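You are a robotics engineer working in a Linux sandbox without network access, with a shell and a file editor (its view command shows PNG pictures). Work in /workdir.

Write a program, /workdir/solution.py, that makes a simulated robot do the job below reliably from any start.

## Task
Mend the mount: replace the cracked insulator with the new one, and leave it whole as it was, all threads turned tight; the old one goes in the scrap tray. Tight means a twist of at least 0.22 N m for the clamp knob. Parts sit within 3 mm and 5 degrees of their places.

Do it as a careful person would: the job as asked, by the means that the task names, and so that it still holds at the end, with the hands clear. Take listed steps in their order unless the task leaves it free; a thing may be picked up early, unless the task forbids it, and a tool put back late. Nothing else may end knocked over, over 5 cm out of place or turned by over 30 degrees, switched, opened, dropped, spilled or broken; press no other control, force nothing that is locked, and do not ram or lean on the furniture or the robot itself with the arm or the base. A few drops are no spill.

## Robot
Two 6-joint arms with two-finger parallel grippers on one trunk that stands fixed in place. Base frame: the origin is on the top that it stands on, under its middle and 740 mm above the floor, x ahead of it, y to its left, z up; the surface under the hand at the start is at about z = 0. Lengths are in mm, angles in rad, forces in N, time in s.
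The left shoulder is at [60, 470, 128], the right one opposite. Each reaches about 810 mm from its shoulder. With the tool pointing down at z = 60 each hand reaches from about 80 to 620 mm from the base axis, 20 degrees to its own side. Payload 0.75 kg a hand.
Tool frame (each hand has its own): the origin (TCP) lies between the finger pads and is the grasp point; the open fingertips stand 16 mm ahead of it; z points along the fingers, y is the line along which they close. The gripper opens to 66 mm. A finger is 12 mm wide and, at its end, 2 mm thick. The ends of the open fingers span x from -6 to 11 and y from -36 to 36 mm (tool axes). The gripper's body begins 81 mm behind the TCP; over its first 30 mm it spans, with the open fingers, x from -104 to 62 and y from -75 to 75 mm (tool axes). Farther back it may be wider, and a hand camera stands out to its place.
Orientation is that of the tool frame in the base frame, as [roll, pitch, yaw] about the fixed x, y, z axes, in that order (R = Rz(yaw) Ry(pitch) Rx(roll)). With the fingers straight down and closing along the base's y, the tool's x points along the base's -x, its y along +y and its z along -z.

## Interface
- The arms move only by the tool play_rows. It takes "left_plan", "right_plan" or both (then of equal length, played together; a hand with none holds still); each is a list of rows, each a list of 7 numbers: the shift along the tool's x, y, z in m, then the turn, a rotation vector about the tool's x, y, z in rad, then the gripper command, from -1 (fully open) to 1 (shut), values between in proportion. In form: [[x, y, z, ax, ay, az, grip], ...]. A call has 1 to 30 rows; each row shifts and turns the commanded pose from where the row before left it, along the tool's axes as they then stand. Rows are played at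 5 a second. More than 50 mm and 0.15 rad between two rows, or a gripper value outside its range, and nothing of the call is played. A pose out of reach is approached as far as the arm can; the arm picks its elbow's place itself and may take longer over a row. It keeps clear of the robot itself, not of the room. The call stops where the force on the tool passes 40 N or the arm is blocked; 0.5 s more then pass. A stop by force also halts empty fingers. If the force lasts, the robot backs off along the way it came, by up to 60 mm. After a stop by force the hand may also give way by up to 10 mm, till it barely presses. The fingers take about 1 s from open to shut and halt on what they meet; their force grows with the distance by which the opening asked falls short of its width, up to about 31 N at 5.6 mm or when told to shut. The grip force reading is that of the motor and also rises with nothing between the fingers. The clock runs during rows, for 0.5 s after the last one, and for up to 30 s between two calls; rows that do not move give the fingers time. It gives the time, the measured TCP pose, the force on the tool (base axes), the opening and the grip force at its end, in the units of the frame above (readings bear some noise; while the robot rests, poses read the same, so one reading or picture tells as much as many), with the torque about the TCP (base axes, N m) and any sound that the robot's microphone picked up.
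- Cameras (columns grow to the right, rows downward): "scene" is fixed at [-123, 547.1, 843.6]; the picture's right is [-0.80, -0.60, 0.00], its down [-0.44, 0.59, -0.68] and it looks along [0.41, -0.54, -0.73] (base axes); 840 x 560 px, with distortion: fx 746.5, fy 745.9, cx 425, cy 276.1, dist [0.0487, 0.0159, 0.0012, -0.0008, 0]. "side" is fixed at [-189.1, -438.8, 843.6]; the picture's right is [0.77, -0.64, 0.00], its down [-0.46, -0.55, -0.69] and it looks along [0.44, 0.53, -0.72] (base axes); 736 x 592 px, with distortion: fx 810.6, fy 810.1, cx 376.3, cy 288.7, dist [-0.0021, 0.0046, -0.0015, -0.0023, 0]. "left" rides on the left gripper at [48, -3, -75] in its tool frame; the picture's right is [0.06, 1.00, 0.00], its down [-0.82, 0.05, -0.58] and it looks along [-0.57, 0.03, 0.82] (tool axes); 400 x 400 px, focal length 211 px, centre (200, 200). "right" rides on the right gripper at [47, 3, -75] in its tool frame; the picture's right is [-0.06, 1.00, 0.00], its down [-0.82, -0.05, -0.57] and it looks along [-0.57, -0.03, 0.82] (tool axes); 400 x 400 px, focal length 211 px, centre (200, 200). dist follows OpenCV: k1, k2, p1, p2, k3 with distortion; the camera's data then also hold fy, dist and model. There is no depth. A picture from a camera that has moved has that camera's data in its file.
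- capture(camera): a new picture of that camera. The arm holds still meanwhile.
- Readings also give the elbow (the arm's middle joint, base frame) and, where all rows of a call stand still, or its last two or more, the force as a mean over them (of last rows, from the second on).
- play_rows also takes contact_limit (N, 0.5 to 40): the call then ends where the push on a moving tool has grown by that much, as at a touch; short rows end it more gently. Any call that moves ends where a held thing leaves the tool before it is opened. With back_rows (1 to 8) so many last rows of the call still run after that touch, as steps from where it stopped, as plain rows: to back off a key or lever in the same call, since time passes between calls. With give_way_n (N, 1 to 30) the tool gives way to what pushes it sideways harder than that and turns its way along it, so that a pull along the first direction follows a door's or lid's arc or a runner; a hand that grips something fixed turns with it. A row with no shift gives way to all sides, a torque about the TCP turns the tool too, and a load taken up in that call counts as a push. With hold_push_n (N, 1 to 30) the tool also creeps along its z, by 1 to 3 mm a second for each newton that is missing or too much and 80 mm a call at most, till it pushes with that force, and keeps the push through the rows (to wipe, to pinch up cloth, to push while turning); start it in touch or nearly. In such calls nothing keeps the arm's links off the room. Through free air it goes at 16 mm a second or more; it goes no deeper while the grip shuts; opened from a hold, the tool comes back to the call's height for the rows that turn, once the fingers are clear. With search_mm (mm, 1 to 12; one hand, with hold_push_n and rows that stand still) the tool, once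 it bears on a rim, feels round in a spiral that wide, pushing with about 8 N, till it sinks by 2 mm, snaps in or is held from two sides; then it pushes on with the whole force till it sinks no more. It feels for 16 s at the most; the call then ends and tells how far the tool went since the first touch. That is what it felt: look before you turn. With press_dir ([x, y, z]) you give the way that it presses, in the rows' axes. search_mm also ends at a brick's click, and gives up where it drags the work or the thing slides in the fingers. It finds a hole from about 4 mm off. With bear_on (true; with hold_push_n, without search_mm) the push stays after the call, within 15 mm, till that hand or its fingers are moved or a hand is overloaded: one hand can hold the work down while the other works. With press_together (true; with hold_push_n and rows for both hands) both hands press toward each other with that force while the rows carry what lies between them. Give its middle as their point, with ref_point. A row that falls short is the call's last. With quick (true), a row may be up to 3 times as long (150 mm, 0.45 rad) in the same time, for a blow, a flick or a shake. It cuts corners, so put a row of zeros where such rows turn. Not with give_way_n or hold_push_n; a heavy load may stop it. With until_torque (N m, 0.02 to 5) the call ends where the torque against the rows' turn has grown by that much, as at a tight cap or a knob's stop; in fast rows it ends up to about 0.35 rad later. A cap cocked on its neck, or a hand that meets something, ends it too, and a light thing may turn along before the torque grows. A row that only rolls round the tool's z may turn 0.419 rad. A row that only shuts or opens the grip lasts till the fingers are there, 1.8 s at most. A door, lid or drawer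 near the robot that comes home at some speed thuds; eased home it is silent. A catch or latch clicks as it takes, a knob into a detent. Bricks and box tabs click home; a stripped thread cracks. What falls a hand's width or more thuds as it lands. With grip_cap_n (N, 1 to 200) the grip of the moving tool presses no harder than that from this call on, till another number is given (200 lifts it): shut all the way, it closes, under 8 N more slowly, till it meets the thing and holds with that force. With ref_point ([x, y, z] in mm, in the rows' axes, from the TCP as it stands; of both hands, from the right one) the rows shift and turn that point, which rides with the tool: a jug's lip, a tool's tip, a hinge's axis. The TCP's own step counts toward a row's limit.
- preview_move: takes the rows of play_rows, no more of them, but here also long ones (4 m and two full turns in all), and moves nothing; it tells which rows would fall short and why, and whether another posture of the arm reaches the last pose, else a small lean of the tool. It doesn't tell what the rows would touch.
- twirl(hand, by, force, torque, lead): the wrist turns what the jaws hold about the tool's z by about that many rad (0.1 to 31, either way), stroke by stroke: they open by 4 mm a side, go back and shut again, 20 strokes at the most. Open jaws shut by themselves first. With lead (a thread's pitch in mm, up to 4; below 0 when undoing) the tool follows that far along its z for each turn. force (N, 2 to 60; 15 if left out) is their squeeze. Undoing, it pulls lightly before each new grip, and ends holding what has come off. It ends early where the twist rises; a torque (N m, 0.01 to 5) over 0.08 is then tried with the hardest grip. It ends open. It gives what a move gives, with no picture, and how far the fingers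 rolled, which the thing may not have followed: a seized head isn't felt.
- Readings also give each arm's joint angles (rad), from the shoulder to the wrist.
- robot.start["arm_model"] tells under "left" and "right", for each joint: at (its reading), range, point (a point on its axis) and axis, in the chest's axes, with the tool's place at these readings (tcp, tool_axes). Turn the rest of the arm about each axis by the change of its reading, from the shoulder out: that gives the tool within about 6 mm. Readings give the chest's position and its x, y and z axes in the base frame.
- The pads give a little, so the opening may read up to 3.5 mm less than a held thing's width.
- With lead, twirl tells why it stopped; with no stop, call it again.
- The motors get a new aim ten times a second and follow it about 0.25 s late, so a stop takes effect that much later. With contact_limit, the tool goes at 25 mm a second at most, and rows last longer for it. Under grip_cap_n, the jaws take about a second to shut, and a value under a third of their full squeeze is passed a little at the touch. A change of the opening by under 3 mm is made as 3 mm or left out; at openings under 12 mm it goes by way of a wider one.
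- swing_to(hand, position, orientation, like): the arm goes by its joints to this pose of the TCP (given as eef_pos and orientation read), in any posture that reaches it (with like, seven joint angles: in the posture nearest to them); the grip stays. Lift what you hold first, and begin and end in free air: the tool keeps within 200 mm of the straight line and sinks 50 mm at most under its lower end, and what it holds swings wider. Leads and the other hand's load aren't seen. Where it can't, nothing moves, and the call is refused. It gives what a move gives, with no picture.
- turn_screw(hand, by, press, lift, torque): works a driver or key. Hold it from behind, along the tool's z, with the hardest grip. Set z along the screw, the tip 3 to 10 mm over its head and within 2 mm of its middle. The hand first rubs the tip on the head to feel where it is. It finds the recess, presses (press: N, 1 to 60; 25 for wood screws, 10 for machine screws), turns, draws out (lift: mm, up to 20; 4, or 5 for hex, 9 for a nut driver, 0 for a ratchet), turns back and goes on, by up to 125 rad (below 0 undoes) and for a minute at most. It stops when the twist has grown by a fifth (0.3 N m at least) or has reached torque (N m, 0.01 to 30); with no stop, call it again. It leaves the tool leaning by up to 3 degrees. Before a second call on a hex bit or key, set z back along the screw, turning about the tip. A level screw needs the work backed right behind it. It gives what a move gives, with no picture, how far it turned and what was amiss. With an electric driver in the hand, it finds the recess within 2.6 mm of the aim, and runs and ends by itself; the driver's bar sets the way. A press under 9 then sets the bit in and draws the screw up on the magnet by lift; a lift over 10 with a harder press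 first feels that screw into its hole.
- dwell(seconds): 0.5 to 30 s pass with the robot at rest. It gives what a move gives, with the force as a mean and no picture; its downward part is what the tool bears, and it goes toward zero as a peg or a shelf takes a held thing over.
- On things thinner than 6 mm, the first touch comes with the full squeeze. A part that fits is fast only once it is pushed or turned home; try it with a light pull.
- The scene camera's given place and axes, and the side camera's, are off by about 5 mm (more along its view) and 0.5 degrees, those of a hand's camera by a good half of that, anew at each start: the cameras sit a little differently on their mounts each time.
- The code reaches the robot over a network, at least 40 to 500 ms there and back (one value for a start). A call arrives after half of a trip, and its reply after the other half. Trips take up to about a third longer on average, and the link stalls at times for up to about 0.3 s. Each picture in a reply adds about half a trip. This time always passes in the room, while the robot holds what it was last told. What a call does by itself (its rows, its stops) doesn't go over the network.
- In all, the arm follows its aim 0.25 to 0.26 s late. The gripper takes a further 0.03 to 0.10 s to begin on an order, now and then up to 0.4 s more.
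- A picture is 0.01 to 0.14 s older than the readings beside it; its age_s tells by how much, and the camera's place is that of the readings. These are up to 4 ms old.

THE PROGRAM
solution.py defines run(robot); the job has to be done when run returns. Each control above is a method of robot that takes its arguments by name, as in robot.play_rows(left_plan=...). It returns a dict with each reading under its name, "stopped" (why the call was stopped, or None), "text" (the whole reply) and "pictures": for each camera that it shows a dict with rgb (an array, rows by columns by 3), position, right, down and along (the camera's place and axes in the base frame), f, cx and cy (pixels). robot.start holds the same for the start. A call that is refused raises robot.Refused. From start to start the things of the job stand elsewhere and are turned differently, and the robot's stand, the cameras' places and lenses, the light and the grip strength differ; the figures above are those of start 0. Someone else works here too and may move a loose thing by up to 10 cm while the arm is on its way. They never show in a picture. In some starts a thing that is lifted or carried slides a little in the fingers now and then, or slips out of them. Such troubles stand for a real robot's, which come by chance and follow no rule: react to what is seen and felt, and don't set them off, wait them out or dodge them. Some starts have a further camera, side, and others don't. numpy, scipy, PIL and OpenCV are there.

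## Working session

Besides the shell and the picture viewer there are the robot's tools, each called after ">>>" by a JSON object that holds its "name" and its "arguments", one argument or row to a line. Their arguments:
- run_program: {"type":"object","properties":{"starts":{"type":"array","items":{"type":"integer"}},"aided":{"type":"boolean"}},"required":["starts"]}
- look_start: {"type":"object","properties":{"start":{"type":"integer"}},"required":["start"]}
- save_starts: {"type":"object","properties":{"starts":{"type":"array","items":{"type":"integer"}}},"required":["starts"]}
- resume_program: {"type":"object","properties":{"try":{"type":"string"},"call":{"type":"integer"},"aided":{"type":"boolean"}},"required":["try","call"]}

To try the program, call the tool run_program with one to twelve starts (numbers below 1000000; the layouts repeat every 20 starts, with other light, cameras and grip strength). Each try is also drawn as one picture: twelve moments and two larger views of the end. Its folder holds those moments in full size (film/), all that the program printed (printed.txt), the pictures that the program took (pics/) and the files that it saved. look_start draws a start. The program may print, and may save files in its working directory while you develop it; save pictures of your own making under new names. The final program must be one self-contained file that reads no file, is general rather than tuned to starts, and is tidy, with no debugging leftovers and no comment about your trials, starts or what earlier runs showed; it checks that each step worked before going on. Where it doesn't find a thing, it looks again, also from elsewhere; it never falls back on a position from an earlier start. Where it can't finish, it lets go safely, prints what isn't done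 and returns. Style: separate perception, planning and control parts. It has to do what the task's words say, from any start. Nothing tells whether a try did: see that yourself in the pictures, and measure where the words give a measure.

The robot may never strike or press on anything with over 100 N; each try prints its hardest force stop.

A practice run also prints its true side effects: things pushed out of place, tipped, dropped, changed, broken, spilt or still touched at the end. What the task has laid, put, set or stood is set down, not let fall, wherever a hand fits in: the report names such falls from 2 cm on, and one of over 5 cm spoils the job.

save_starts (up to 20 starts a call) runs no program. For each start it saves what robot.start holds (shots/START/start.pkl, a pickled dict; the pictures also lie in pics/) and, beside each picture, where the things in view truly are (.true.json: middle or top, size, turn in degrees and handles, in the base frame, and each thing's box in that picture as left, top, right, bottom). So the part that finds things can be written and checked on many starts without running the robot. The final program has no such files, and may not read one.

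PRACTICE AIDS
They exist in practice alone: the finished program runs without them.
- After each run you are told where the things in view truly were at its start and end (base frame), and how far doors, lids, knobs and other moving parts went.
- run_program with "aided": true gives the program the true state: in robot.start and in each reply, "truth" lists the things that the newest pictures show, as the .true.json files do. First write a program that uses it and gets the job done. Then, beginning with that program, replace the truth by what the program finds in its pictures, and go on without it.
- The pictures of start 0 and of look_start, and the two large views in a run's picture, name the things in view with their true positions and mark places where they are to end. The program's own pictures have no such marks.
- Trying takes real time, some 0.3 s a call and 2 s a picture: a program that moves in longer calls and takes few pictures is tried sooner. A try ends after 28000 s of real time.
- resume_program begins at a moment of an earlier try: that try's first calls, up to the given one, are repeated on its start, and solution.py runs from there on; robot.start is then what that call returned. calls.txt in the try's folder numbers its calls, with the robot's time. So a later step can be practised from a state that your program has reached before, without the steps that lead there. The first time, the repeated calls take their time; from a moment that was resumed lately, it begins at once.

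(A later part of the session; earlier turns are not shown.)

View /workdir/v/m.png

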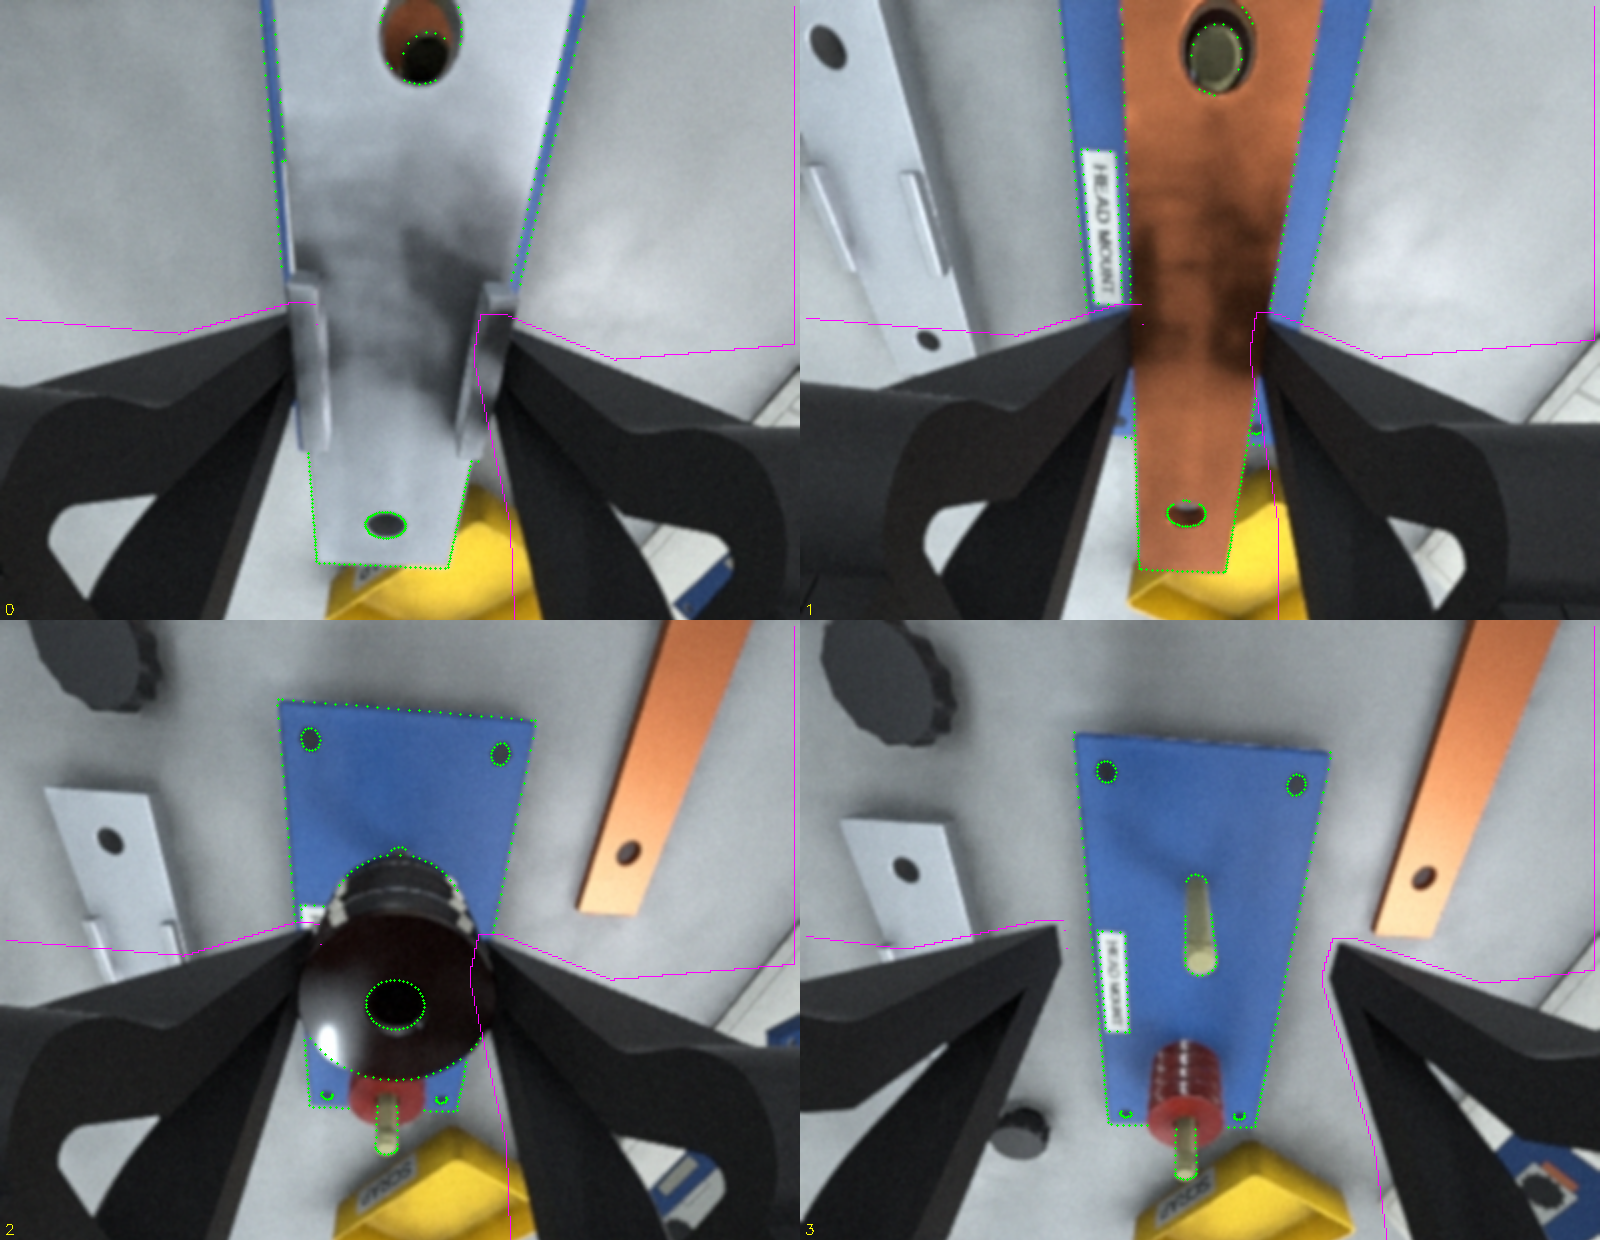

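```bash
cd /workdir; ls -la . src dev runs; cat src/0_head.py src/1_shapes.py
```

```text
.:
total 44
drwxr-xr-x  9 agent agent 4096 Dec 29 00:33 .
drwxr-xr-x 22 root  root  4096 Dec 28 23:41 ..
drwxr-xr-x  3 agent agent 4096 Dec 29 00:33 dev
drwxr-xr-x  2 agent agent 4096 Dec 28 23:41 pics
drwxr-xr-x 11 agent agent 4096 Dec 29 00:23 runs
drwxr-xr-x 42 agent agent 4096 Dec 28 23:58 shots
-rw-r--r--  1 agent agent 2930 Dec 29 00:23 solution.py
drwxr-xr-x  2 agent agent 4096 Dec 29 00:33 src
drwxr-xr-x  3 agent agent 4096 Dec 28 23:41 start0
-rw-r--r--  1 agent agent  729 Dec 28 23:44 tools_list.py
drwxr-xr-x  2 agent agent 4096 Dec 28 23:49 v

dev:
total 96
drwxr-xr-x 3 agent agent  4096 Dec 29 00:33 .
drwxr-xr-x 9 agent agent  4096 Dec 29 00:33 ..
drwxr-xr-x 2 agent agent  4096 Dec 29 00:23 __pycache__
-rw-r--r-- 1 agent agent   681 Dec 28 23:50 an1.py
-rw-r--r-- 1 agent agent   743 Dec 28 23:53 an2.py
-rw-r--r-- 1 agent agent   388 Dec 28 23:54 an3.py
-rw-r--r-- 1 agent agent  3541 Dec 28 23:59 an4.py
-rw-r--r-- 1 agent agent   771 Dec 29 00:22 an5.py
-rw-r--r-- 1 agent agent   825 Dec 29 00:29 an6.py
-rw-r--r-- 1 agent agent   311 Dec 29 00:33 build.py
-rw-r--r-- 1 agent agent  1377 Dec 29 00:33 dv.py
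-rw-r--r-- 1 agent agent  3242 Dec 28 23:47 lib0.py
-rw-r--r-- 1 agent agent  1035 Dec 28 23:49 mont.py
-rw-r--r-- 1 agent agent  1285 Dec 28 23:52 rect.py
-rw-r--r-- 1 agent agent 23170 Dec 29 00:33 sol.py
-rw-r--r-- 1 agent agent  1474 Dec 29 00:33 t1.py
-rw-r--r-- 1 agent agent 11313 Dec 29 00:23 vis0.py

runs:
total 44
drwxr-xr-x 11 agent agent 4096 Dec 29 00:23 .
drwxr-xr-x  9 agent agent 4096 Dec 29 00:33 ..
drwxr-xr-x  4 agent agent 4096 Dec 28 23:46 002_start6
drwxr-xr-x  4 agent agent 4096 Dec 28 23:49 003_start6
drwxr-xr-x  4 agent agent 4096 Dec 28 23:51 004_start6
drwxr-xr-x  4 agent agent 4096 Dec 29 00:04 006_start6
drwxr-xr-x  4 agent agent 4096 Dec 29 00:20 007_start6
drwxr-xr-x  4 agent agent 4096 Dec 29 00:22 008_start12
drwxr-xr-x  4 agent agent 4096 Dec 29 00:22 008_start2
drwxr-xr-x  4 agent agent 4096 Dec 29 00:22 008_start6
drwxr-xr-x  4 agent agent 4096 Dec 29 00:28 009_start6

src:
total 36
drwxr-xr-x 2 agent agent  4096 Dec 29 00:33 .
drwxr-xr-x 9 agent agent  4096 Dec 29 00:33 ..
-rw-r--r-- 1 agent agent  2447 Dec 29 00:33 0_head.py
-rw-r--r-- 1 agent agent  7759 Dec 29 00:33 1_shapes.py
-rw-r--r-- 1 agent agent 12966 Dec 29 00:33 2_perception.py
"""Replace the cracked insulator of the electrode mount.

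The mount is a plate with two studs. Each stud bears an insulator, both pass
through the feed bar and the holder, and a knob clamps each of them.

Parts of this file: geometry, shapes, perception, planning, control, the job.
Lengths are in mm and angles in rad. Poses are 4 x 4 matrices in the base frame.
"""
from collections import namedtuple

import cv2
import numpy as np
from scipy import ndimage
from scipy.optimize import least_squares
from scipy.spatial.transform import Rotation


# =============================================================================
# Geometry
# =============================================================================

def rotation(vector):
    return cv2.Rodrigues(np.asarray(vector, float))[0]


def rotation_vector(matrix):
    return Rotation.from_matrix(matrix).as_rotvec()


def frame(axes, origin):
    pose = np.eye(4)
    pose[:3, :3], pose[:3, 3] = axes, origin
    return pose


def shift(x, y, z):
    return frame(np.eye(3), (x, y, z))


def turn(x, y, z):
    return frame(rotation((x, y, z)), (0, 0, 0))


def upright(x, y, z, yaw=0.0):
    return frame(rotation((0, 0, yaw)), (x, y, z))


def inverse(pose):
    return frame(pose[:3, :3].T, -pose[:3, :3].T @ pose[:3, 3])


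def carry(pose, points):
    return np.asarray(points, float) @ pose[:3, :3].T + pose[:3, 3]


def from_twist(twist):
    return frame(rotation(twist[3:]), twist[:3])


def to_twist(pose):
    return np.r_[pose[:3, 3], rotation_vector(pose[:3, :3])]


def between(start, end, share):
    """The pose at that share of the straight way from start to end."""
    return start @ from_twist(share * to_twist(inverse(start) @ end))


def yaw_of(pose):
    return np.arctan2(pose[1, 0], pose[0, 0])


def lean_of(pose):
    return np.arccos(np.clip(pose[2, 2], -1, 1))


def wrapped(angle, period=2 * np.pi):
    return (angle + period / 2) % period - period / 2


def apart(first, second):
    """Level distance between two poses."""
    return np.linalg.norm(first[:2, 3] - second[:2, 3])


def unit(vectors):
    return vectors / (np.linalg.norm(vectors, axis=-1, keepdims=True) + 1e-12)


def spread(*deviations):
    """A covariance matrix with these standard deviations."""
    return np.diag(np.square(np.hstack(deviations).astype(float)))


FINGERS_DOWN = turn(0, np.pi, 0)


def hand_down(x, y, z, yaw):
    return upright(x, y, z, yaw) @ FINGERS_DOWN


# =============================================================================
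# Shapes: what the things look like, each with its origin under its middle
# =============================================================================

# Colour of each stuff beside the bench: red over green, green over blue, brightness.
TINTS = {
    "bench": (0.0, 0.0, 0.0), "blue": (-0.10, -0.22, -0.09), "label": (0.0, 0.0, 0.04),
    "bolt": (-0.02, -0.07, -0.18), "brass": (0.0, 0.10, -0.04), "copper": (0.22, 0.11, -0.05),
    "red": (0.35, 0.0, -0.15), "black": (0.0, 0.0, -0.22), "metal": (0.0, 0.0, 0.02),
    "yellow": (0.10, 0.32, -0.02), "shade": (0.0, 0.0, -0.28),
}
STUFFS = list(TINTS)
TINT_TABLE = np.array(list(TINTS.values()))


def circle_span(origin, rays, centre, radius):
    """Where rays enter and leave an upright, endless cylinder."""
    offset = origin[:2] - centre
    a = (rays[:, :2] ** 2).sum(1) + 1e-12
    b = rays[:, :2] @ offset
    square = b * b - a * (offset @ offset - radius ** 2)
    root = np.sqrt(np.maximum(square, 0))
    return np.where(square > 0, (-b - root) / a, np.inf), (-b + root) / a


def slab_span(origin, rays, low, high):
    """Where rays enter and leave the space between two values of one coordinate."""
    rays = np.where(abs(rays) < 1e-9, 1e-9, rays)
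    first, second = (low - origin) / rays, (high - origin) / rays
    return np.minimum(first, second), np.maximum(first, second)


def ring(centre, radius, z, step):
    count = max(10, int(2 * np.pi * radius / step))
    angles = np.arange(count) * 2 * np.pi / count
    cos, sin, zero = np.cos(angles), np.sin(angles), np.zeros(count)
    return np.c_[centre[0] + radius * cos, centre[1] + radius * sin, zero + z], np.c_[-sin, cos, zero]


def line(start, end, step):
    start, end = np.asarray(start, float), np.asarray(end, float)
    count = max(1, int(np.linalg.norm(end - start) / step))
    shares = (np.arange(count)[:, None] + 0.5) / count
    return start + shares * (end - start), np.tile(unit(end - start), (count, 1))


class Prism:
    """An upright solid with holes through it. Only a crisp one has edges to measure."""

    def __init__(self, stuff, low, high, at=(0, 0), holes=(), crisp=True):
        self.stuff, self.low, self.high = STUFFS.index(stuff), low, high
        self.at, self.holes, self.crisp = np.array(at, float), holes, crisp

    def hit(self, origin, rays):
        """How far along each ray it is met, and the stuff seen there."""
        side_in, side_out = self.span(origin, rays)
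        cap_in, cap_out = slab_span(origin[2], rays[:, 2], self.low, self.high)
        enter, leave = np.maximum(side_in, cap_in), np.minimum(side_out, cap_out)
        depth = np.where((enter < leave) & (enter > 0), enter, np.inf)
        stuff = np.full(len(rays), self.stuff)
        for centre in self.holes:
            hole_in, hole_out = circle_span(origin, rays, np.array(centre), HOLE_RADIUS)
            inside = (hole_in < depth) & (depth < hole_out)
            depth = np.where(inside, np.where(hole_out < leave, hole_out, np.inf), depth)
            stuff[inside] = STUFFS.index("shade")
        return depth, stuff

    def edges(self, eye, step):
        """Points and tangents of the lines that may show as edges from the eye."""
        face = self.high if eye[2] > self.high else self.low
        rims = [ring(centre, HOLE_RADIUS, face, step / 2) for centre in self.holes]
        return rims + self.outline(eye, step)


class Block(Prism):
    def __init__(self, stuff, size, low, high, **more):
        super().__init__(stuff, low, high, **more)
        self.half = np.array(size) / 2

    def span(self, origin, rays):
        enter, leave = slab_span(origin[:2], rays[:, :2], self.at - self.half, self.at + self.half)
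        return enter.max(1), leave.min(1)

    def outline(self, eye, step):
        corners = self.at + self.half * np.array([(-1, -1), (1, -1), (1, 1), (-1, 1)])
        levels = (self.low, self.high) if self.high - self.low > 1 else (self.high,)
        lines = [line((*corners[k - 1], z), (*corners[k], z), step) for k in range(4) for z in levels]
        return lines + [line((*corner, self.low), (*corner, self.high), step) for corner in corners]


class Post(Prism):
    def __init__(self, stuff, radius, low, high, **more):
        super().__init__(stuff, low, high, **more)
        self.radius = radius

    def span(self, origin, rays):
        return circle_span(origin, rays, self.at, self.radius)

    def outline(self, eye, step):
        levels = (self.low, self.high) if self.high - self.low > 1 else (self.high,)
        lines = [ring(self.at, self.radius, z, min(step, self.radius / 3)) for z in levels]
        offset = eye[:2] - self.at
        if np.linalg.norm(offset) > 1.2 * self.radius and self.high - self.low > step:
            for side in (-1, 1):
                angle = np.arctan2(offset[1], offset[0]) + side * np.arccos(self.radius / np.linalg.norm(offset))
                foot = self.at + self.radius * np.array([np.cos(angle), np.sin(angle)])
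                lines.append(line((*foot, self.low), (*foot, self.high), step))
        return lines


HOLE_RADIUS = 5.9
STUD_PLACES = (-55.0, 55.0)
PLATE_TOP, BAR_SEAT, HOLDER_SEAT, KNOB_SEAT, STUD_TOP = 15.0, 60.0, 68.0, 82.0, 90.5
TRAY_FLOOR = 4.0

# size: across, along, height; grip_z: height of the TCP over the foot when it is held.
Shape = namedtuple("Shape", "solids size grip_z round")
BAR_HOLES = [(0, y) for y in STUD_PLACES]


def insulator(stuff):
    return Shape([Post(stuff, 20.0, 0, 45, holes=[(0, 0)])], (41, 41, 45), 43.0, True)


PLATE = Shape(
    [Block("blue", (100, 220), 0, PLATE_TOP), Block("label", (13, 61), PLATE_TOP, 15.2, at=(-40, 0))]
    + [Post("bolt", 3.7, PLATE_TOP, 15.4, at=(x, y)) for x in (-38, 38) for y in (-98, 98)]
    + [Post("brass", 5.0, PLATE_TOP, STUD_TOP - 0.7, at=(0, y)) for y in STUD_PLACES],
    (100, 220, PLATE_TOP), None, False)
SOUND_INSULATOR, CRACKED_INSULATOR = insulator("red"), insulator("black")
BAR = Shape([Block("copper", (30, 170), 0, 8, holes=BAR_HOLES)], (30, 170, 8), 17.5, False)
HOLDER = Shape(
    [Block("metal", (42, 150), 0, 14, holes=BAR_HOLES)]
    + [Block("metal", (5, 40), 14, 22, at=(x, 0), crisp=False) for x in (-18.5, 18.5)],
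    (42, 150, 22), 18.5, False)
KNOB = Shape([Post("black", 17.7, 10, 24), Post("black", 10.0, 0, 10, crisp=False)], (36, 36, 24), 22.0, True)
TRAY = Shape([Block("yellow", (120, 150), 0, 35)], (120, 150, 35), None, False)


class Thing:
    """A thing on the bench, and where it is believed to be."""

    def __init__(self, name, shape, pose):
        self.name, self.shape, self.pose = name, shape, pose

    def at(self, pose):
        return Thing(self.name, self.shape, pose)

    def middle(self):
        return carry(self.pose, (0, 0, self.shape.size[2] / 2))


def first_hit(things, eye, rays):
    """For each ray: how far it gets, the stuff that it meets and the number of the thing (-1: none)."""
    depth = np.full(len(rays), np.inf)
    stuff, owner = np.zeros(len(rays), int), np.full(len(rays), -1)
    for number, thing in enumerate(things):
        local_eye, local_rays = carry(inverse(thing.pose), eye), rays @ thing.pose[:3, :3]
        for solid in thing.shape.solids:
            met, seen = solid.hit(local_eye, local_rays)
            nearer = met < depth
            depth[nearer], stuff[nearer], owner[nearer] = met[nearer], seen[nearer], number
    return depth, stuff, owner


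def finger_outline(side, width):
    """Corners of a finger in the tool frame, as its camera sees it: back, tip, tip, root."""
    corners = np.array([(13.7, 14.9, -14), (7.4, 2.7, 16), (7.4, 0, 16), (-2.1, 0, 16), (-14.5, 2.9, -24)])
    return (corners + (0, width / 2, 0)) * (1, side, 1)
```

```bash
cd /workdir; cat src/2_perception.py; cat dev/build.py dev/dv.py dev/t1.py dev/mont.py
```

```text
# =============================================================================
# Perception
# =============================================================================

EDGE_NOISE = 0.8      # px; allows for errors that the points of one edge have in common
EDGE_SPACING = 3.5    # px between the points that are measured
WIDE, NEAR, CLOSE = (12, 9, 6, 4, 2.5, 2), (7, 4.5, 3, 2), (4, 2.5, 2)   # px searched, pass by pass

Edges = namedtuple("Edges", "points pixels normals expected")
Fit = namedtuple("Fit", "pose twist information support count")


def sample(image, pixels):
    pixels = pixels.astype(np.float32)
    return cv2.remap(image, pixels[..., 0], pixels[..., 1], cv2.INTER_LINEAR, borderMode=cv2.BORDER_REPLICATE)


class View:
    """A picture with its camera. Its pose starts as the one that was reported."""

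    def __init__(self, picture):
        self.colour = cv2.GaussianBlur(picture["rgb"].astype(np.float32), (0, 0), 0.6)
        self.focal = np.array([picture["f"], picture.get("fy", picture["f"])])
        self.centre = np.array([picture["cx"], picture["cy"]]) - 0.5
        self.distortion = picture.get("dist")
        u, _, v = np.linalg.svd(np.array([picture["right"], picture["down"], picture["along"]], float).T)
        self.pose = frame(u @ v, picture["position"])
        self.open = np.zeros(self.colour.shape[:2], np.uint8)
        self.open[3:-3, 3:-3] = 1
        self.tint = self._tints()

    def _tints(self):
        """The picture in the terms of TINTS, with the camera's colour cast taken out."""
        pixels = self.colour[::4, ::4].reshape(-1, 3)
        grey = pixels[(pixels.min(1) > 0.65 * pixels.max(1)) & (pixels.sum(1) > np.median(pixels.sum(1)))]
        white = np.median(grey, axis=0) if len(grey) > 50 else np.full(3, 150.0)
        red, green, blue = np.moveaxis(self.colour * (160 / white), -1, 0)
        total = red + green + blue + 30
        return np.dstack([(red - green) / total, (green - blue) / total, 0.2 * np.log(total / 510)]).astype(np.float32)

    @property
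    def eye(self):
        return self.pose[:3, 3]

    def project(self, points, pose=None):
        local = carry(inverse(self.pose if pose is None else pose), points)
        depth = np.maximum(local[..., 2], 1e-3)
        x, y = np.clip(local[..., 0] / depth, -4, 4), np.clip(local[..., 1] / depth, -4, 4)
        if self.distortion is not None:
            k1, k2, p1, p2, k3 = self.distortion
            r2 = np.minimum(x * x + y * y, 1.5)
            gain = 1 + k1 * r2 + k2 * r2 ** 2 + k3 * r2 ** 3
            x, y = (x * gain + 2 * p1 * x * y + p2 * (r2 + 2 * x * x),
                    y * gain + 2 * p2 * x * y + p1 * (r2 + 2 * y * y))
        return np.stack([x, y], -1) * self.focal + self.centre

    def shows(self, pixels):
        """Whether these pixels lie in the picture and clear of the fingers."""
        column = np.clip(np.round(pixels[..., 0]), 0, self.open.shape[1] - 1).astype(int)
        row = np.clip(np.round(pixels[..., 1]), 0, self.open.shape[0] - 1).astype(int)
        return self.open[row, column] > 0

    def hide_fingers(self, camera_on_hand, width):
        rows, columns = self.open.shape
        fingers = np.zeros_like(self.open)
        for side, border in ((-1, -50), (1, columns + 50)):
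            back, *tip, root = self.project(finger_outline(side, width), camera_on_hand)
            bottom = tip[-1] + (root - tip[-1]) * (rows - tip[-1][1]) / (root[1] - tip[-1][1]) - (side * 25, 0)
            corners = [(border, back[1] - 12), back, *tip, root, bottom, (border, rows)]
            cv2.fillPoly(fingers, [np.round(corners).astype(np.int32)], 1)
        self.open[cv2.dilate(fingers, np.ones((7, 7), np.uint8)) > 0] = 0

    def sharpen(self, pixels, normals):
        """Move edge points to where the colour is half way between its two sides."""
        steps = np.arange(-2.5, 2.51, 0.25)
        colours = sample(self.colour, pixels[:, None] + steps[:, None] * normals[:, None])
        after = colours[:, -2:].mean(1, keepdims=True)
        contrast = colours[:, :2].mean(1, keepdims=True) - after
        share = ((colours - after) * contrast).sum(-1) / ((contrast ** 2).sum(-1) + 1)
        share = np.clip(share, -0.1, 1.1)
        return pixels + ((share[:, 1:] + share[:, :-1]).sum(1) / 8 - 2.5)[:, None] * normals


def predict_edges(view, thing, others):
    """Points on the thing's edges that the view should show, with normals and the change of tint across them."""
    local_eye = carry(inverse(thing.pose), view.eye)
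    step = EDGE_SPACING * np.linalg.norm(thing.middle() - view.eye) / view.focal[0]
    lines = [edge for solid in thing.shape.solids if solid.crisp for edge in solid.edges(local_eye, step)]
    points, tangents = (np.vstack(part) for part in zip(*lines))
    rays = carry(thing.pose, points) - view.eye
    distance = np.linalg.norm(rays, axis=1)
    across = unit(np.cross(rays, tangents @ thing.pose[:3, :3].T)) * (distance / view.focal[0])[:, None]
    probes = np.vstack([rays + offset * across for offset in (-2.5, -0.15, 0.15, 2.5)])
    depth, stuff, owner = (part.reshape(4, -1) for part in first_hit([thing, *others], view.eye, probes))
    in_front = (depth - 1) * distance
    pixels = view.project(view.eye + rays)
    normals = unit(view.project(view.eye + rays + across) - pixels)
    along = unit(view.project(view.eye + rays + 0.1 * tangents @ thing.pose[:3, :3].T) - pixels)
    normals = unit(normals - along * (normals * along).sum(1, keepdims=True))
    shown = ((stuff[1] != stuff[2]) & (stuff[0] == stuff[1]) & (stuff[2] == stuff[3])
             & (in_front[1:3] > -3).all(0) & ((owner == 0) | (in_front > -8)).all(0) & view.shows(pixels))
    change = TINT_TABLE[stuff[2]] - TINT_TABLE[stuff[1]]
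    return points[shown], pixels[shown], normals[shown], change[shown]


def edge_strength(difference, change):
    """How much a difference of tints looks like the expected change. Grey on grey may go either way."""
    faint = np.linalg.norm(change, axis=-1) < 0.05
    return np.where(faint, 2 * abs(difference[..., 2]), (difference * unit(change)).sum(-1))


def measure_edges(view, thing, others, reach):
    """Look for each predicted edge point within reach pixels across its edge."""
    points, pixels, normals, change = predict_edges(view, thing, others)
    if not len(points):
        return Edges(points, pixels, normals, 0)
    steps = np.arange(-reach - 1, reach + 1.01, 0.5)
    probes = pixels[:, None] + steps[:, None] * normals[:, None]
    tints = sample(view.tint, probes)
    strength = edge_strength(tints[:, 4:] - tints[:, :-4], change[:, None]) * view.shows(probes[:, 2:-2])
    best = (strength * (1 - 0.4 * (steps[2:-2] / reach) ** 2)).argmax(1)
    every = np.arange(len(points))
    found = strength[every, best] > np.maximum(0.018, 0.12 * np.linalg.norm(change, axis=1))
    pixels = view.sharpen(probes[every, best + 2], normals)
    return Edges(points[found], pixels[found], normals[found], len(points))


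def fit_pose(view, thing, covariance, others=(), riders=(), reaches=NEAR, start=None):
    """Lay a thing's edges onto the picture.

    The covariance tells how far the thing may be from its believed pose, in its own axes.
    Others and riders only hide edges or lie behind them; riders move with the thing.
    """
    prior = np.linalg.inv(covariance)
    twist = np.zeros(6) if start is None else to_twist(inverse(thing.pose) @ start)
    nudges = np.diag([1e-2] * 3 + [1e-4] * 3)
    for reach in reaches:
        pose = thing.pose @ from_twist(twist)
        around = [*others, *(rider.at(pose @ inverse(thing.pose) @ rider.pose) for rider in riders)]
        edges = measure_edges(view, thing.at(pose), around, reach)
        if len(edges.points) < 6:
            return Fit(thing.pose, np.zeros(6), np.zeros((6, 6)), 0.0, 0)

        def misses(trial):
            pixels = view.project(carry(thing.pose @ from_twist(trial), edges.points))
            return ((pixels - edges.pixels) * edges.normals).sum(1)

        for _ in range(4):
            miss = misses(twist)
            slopes = np.array([(misses(twist + nudge) - miss) / nudge.sum() for nudge in nudges]).T
            weights = 1 / (1 + (miss / (0.3 * reach)) ** 2) / max(EDGE_NOISE, 0.3 * reach) ** 2
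            information = slopes.T @ (slopes * weights[:, None])
            twist = twist - np.linalg.solve(information + prior, slopes.T @ (weights * miss) + prior @ twist)
    count = int((abs(misses(twist)) < 1.5).sum())
    return Fit(thing.pose @ from_twist(twist), twist, information, count / edges.expected, count)


def find_camera_on_hand(view, reported, width):
    """Where the camera truly sits in the tool frame, from the outline of the open fingers.

    Gives the pose and its covariance, or None if the fingers do not stand out from what lies behind them.
    """
    points, tangents, insides = [], [], []
    for side in (-1, 1):
        back, outer, near, far, root = finger_outline(side, width)
        for start, end, first, last in ((outer, back, 0.1, 0.8), (near, far, 0.2, 0.8), (far, root, 0.08, 0.9)):
            points.append(start + np.linspace(first, last, 10)[:, None] * (end - start))
            tangents.append(np.tile(unit(end - start), (10, 1)))
            insides.append(np.tile((3, side * (width / 2 + 2), 0), (10, 1)))
    points, tangents, insides = np.vstack(points), np.vstack(tangents), np.vstack(insides)
    pixels = view.project(points, reported)
    normals = unit(view.project(points + tangents, reported) - pixels)[:, ::-1] * (1, -1)
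    normals *= np.sign(((pixels - view.project(insides, reported)) * normals).sum(1))[:, None]
    brightness = view.tint[..., 2].copy()
    shifts = np.mgrid[-22:23, -22:23].reshape(2, -1).T
    for finger in (slice(0, 30), slice(30, 60)):
        tried = pixels[finger] + shifts[:, None]
        rise = sample(brightness, tried + 2 * normals[finger]) - sample(brightness, tried - 2 * normals[finger])
        pixels[finger] += shifts[np.minimum(rise, 0.15).sum(1).argmax()]
    steps = np.arange(-6, 6.01, 0.5)
    profile = sample(brightness, pixels[:, None] + steps[:, None] * normals[:, None])
    pixels = view.sharpen(pixels + steps[2:-2][(profile[:, 4:] - profile[:, :-4]).argmax(1), None] * normals, normals)
    leeway = np.array([2.0, 2.0, 4.0, 0.005, 0.005, 0.005])

    def misses(scaled):
        found = view.project(points, reported @ from_twist(scaled * leeway))
        return np.r_[((found - pixels) * normals).sum(1) / EDGE_NOISE, scaled]

    result = least_squares(misses, np.zeros(6), loss="soft_l1")
    if (abs(result.fun[:60]) < 1).reshape(6, 10).mean(1).min() < 0.6:
        return None
    covariance = np.linalg.inv(result.jac.T @ result.jac) * np.outer(leeway, leeway)
    return reported @ from_twist(result.x * leeway), covariance


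def search(view, thing, others, centre, radius, yaws, count=4):
    """The poses near a level place at which a thing's edges best match the picture, best first."""
    spacing = max(2.0, 2.5 * np.linalg.norm(np.r_[centre, 0] - view.eye) / view.focal[0])
    offsets = np.arange(-radius, radius + 0.1, spacing)
    places = centre + np.stack(np.meshgrid(offsets, offsets), -1).reshape(-1, 2)
    places = places[np.linalg.norm(places - centre, axis=1) <= radius]
    level = thing.pose[:3, 3] * (0, 0, 1)
    middles = np.c_[places, np.full(len(places), thing.middle()[2])]
    keep = view.shows(view.project(middles))
    places, middles = places[keep], middles[keep]
    if not len(places):
        return []
    tint = cv2.GaussianBlur(view.tint, (0, 0), 1.0)
    patches = np.unique(np.round((places - centre) / 50), axis=0, return_inverse=True)[1].ravel()
    found = []
    for yaw in yaws:
        axes = rotation((0, 0, yaw)) @ thing.pose[:3, :3]
        for patch in range(patches.max() + 1):
            here = places[patches == patch]
            nearest = here[np.linalg.norm(here - here.mean(0), axis=1).argmin()]
            trial = thing.at(frame(axes, np.r_[nearest, 0] + level))
            points, _, normals, change = predict_edges(view, trial, others)
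            if len(points) < 12:
                continue
            some = np.linspace(0, len(points) - 1, min(len(points), 60)).astype(int)
            pixels = view.project(points[some] @ axes.T + level + np.c_[here, np.zeros(len(here))][:, None])
            difference = sample(tint, pixels + 2 * normals[some]) - sample(tint, pixels - 2 * normals[some])
            full = np.maximum(0.04, 0.5 * np.linalg.norm(change[some], axis=1))
            scores = (np.clip(edge_strength(difference, change[some]) / full, -0.5, 1) * view.shows(pixels)).sum(1)
            found.append((scores.max() / (len(some) + 8), frame(axes, np.r_[here[scores.argmax()], 0] + level)))
    poses = []
    for _, pose in sorted(found, key=lambda entry: -entry[0]):
        if len(poses) < count and all(apart(pose, other) > 15 for other in poses):
            poses.append(pose)
    return poses


import glob,sys
src=''.join(open(f).read() for f in sorted(glob.glob('/workdir/src/[0-9]_*.py'))).rstrip()+'\n'
open('/workdir/dev/sol.py','w').write(src)
if len(sys.argv)>1:
    open('/workdir/solution.py','w').write(src+('' if sys.argv[1]=='final' else '\n\n'+open('/workdir/dev/'+sys.argv[1]+'.py').read()))
import sys; sys.path.insert(0,'/workdir/dev')
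import pickle,json,glob,time
from sol import *
from mont import montage
f_=lambda v,p=1:' '.join(f'{x:6.{p}f}' for x in v)
def rpose(r,h): return frame(Rotation.from_euler('xyz',r[h+'_orientation']).as_matrix(),r[h+'_eef_pos'])
def truth(i):
    seen={}
    for f in glob.glob(f'/workdir/shots/{i}/pics/*.true.json'):
        for t in json.load(open(f))['things']:
            if 'centre' in t: seen[(t['name'],tuple(t['centre']))]=t
    return list(seen.values())
def overlay(view,things,z=2,others=()):
    im=cv2.resize(np.clip(view.colour,0,255).astype(np.uint8),None,fx=z,fy=z,interpolation=cv2.INTER_CUBIC)
    m=cv2.resize(view.open,None,fx=z,fy=z,interpolation=cv2.INTER_NEAREST); im[(cv2.dilate(m,np.ones((2,2),np.uint8))-m)>0]=(255,0,255)
    for t in things:
        for u in predict_edges(view,t,[o for o in [*things,*others] if o is not t])[1]:
            cv2.circle(im,tuple(int(round(x)) for x in (u+.5)*z-.5),1,(0,255,0),-1)
    return im
def stack(M,knobs=(-55,55),holder=True,bar=True,cracked=True):
    S=[Thing('ins',SOUND_INSULATOR,M@shift(0,-55,15))]+[Thing('knob',KNOB,M@shift(0,y,82)) for y in knobs]
    if cracked: S.append(Thing('cr',CRACKED_INSULATOR,M@shift(0,55,15)))
    if bar: S.append(Thing('bar',BAR,M@shift(0,0,60)))
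    if holder: S.append(Thing('holder',HOLDER,M@shift(0,0,68)))
    return S
from dv import *
d=pickle.load(open('/workdir/runs/009_start6/log.pkl','rb')); P=[e for e in d['log'] if e['kind']=='pic']; M=shift(280,0,0); plate=Thing('p',PLATE,M)
e=P[0]; v=View(e['pic']); T=rpose(e['r'],'left'); X,cov=find_camera_on_hand(v,inverse(T)@v.pose,66.1); print(to_twist(inverse(inverse(T)@v.pose)@X),np.sqrt(np.diag(cov)))
ims=[]
for i in range(10,45):
    e=P[i]
    if e['h']!='left' or e['cam']!='left': continue
    v=View(e['pic']); T=rpose(e['r'],'left'); w=e['r']['left_width']; Tt=frame(rotation(np.radians([1.5,-.1,2.9]))@T[:3,:3],T[:3,3]+[3,4.2,2.2]); v.pose=Tt@X; v.hide_fingers(X,w)
    S=stack(M,(),i<13,i<24,i<34); held=[]; s=''
    if w<45:
        sh=HOLDER if i<22 else BAR if i<33 else CRACKED_INSULATOR
        h=Thing('h',sh,Tt@FINGERS_DOWN@turn(0,0,np.pi/2)@shift(0,0,-sh.grip_z)); ft=fit_pose(v,h,spread([.6,3,3],[.05,.015,.015]),others=[plate]+S); held=[h.at(ft.pose)]
        s=f'held {f_(ft.twist[:3])} {f_(np.degrees(ft.twist[3:]))} {ft.support:.2f} {ft.count}'
    t=time.time(); ft=fit_pose(v,plate,spread([3,3,2],[.015]*3),others=held,riders=S); v.pose=M@inverse(ft.pose)@v.pose; Tn=v.pose@inverse(X)
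    print(i,f_(T[:3,3],0),'|',f_(Tn[:3,3]-T[:3,3]),f_(np.degrees(rotation_vector(Tn[:3,:3]@T[:3,:3].T)),2),f'{ft.support:.2f} {ft.count:3d} {time.time()-t:.2f}s',s)
    held=[h.at(M@inverse(ft.pose)@h.pose) for h in held]
    if i in (16,28,38,42): ims.append(overlay(v,[plate]+held,2,S)[:620])
montage(ims,2,'/workdir/v/m.png')
import sys,pickle,numpy as np,cv2
def montage(ims,cols,path,scale=1,labels=None):
    ims=[cv2.resize(np.ascontiguousarray(i),None,fx=scale,fy=scale,interpolation=cv2.INTER_CUBIC if scale>1 else cv2.INTER_AREA) if scale!=1 else i.copy() for i in ims]
    h=max(i.shape[0] for i in ims); w=max(i.shape[1] for i in ims); rows=-(-len(ims)//cols)
    W=np.zeros((rows*h,cols*w,3),np.uint8)
    for k,i in enumerate(ims):
        i=np.ascontiguousarray(i)
        cv2.putText(i,str(labels[k] if labels else k),(4,i.shape[0]-6),0,0.5,(255,255,0),1)
        W[k//cols*h:k//cols*h+i.shape[0],k%cols*w:k%cols*w+i.shape[1]]=i
    cv2.imwrite(path,W[...,::-1])
if __name__=='__main__':
    d=pickle.load(open(sys.argv[1]+'/log.pkl','rb')); P=[e['pic']['rgb'] for e in d['log'] if e['kind']=='pic']
    idx=eval(sys.argv[2]) if len(sys.argv)>2 else range(len(P)); idx=[i for i in idx if i<len(P)]
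    montage([P[i] for i in idx],int(sys.argv[3]) if len(sys.argv)>3 else 4,'/workdir/v/m.png',float(sys.argv[4]) if len(sys.argv)>4 else 1,list(idx))
```

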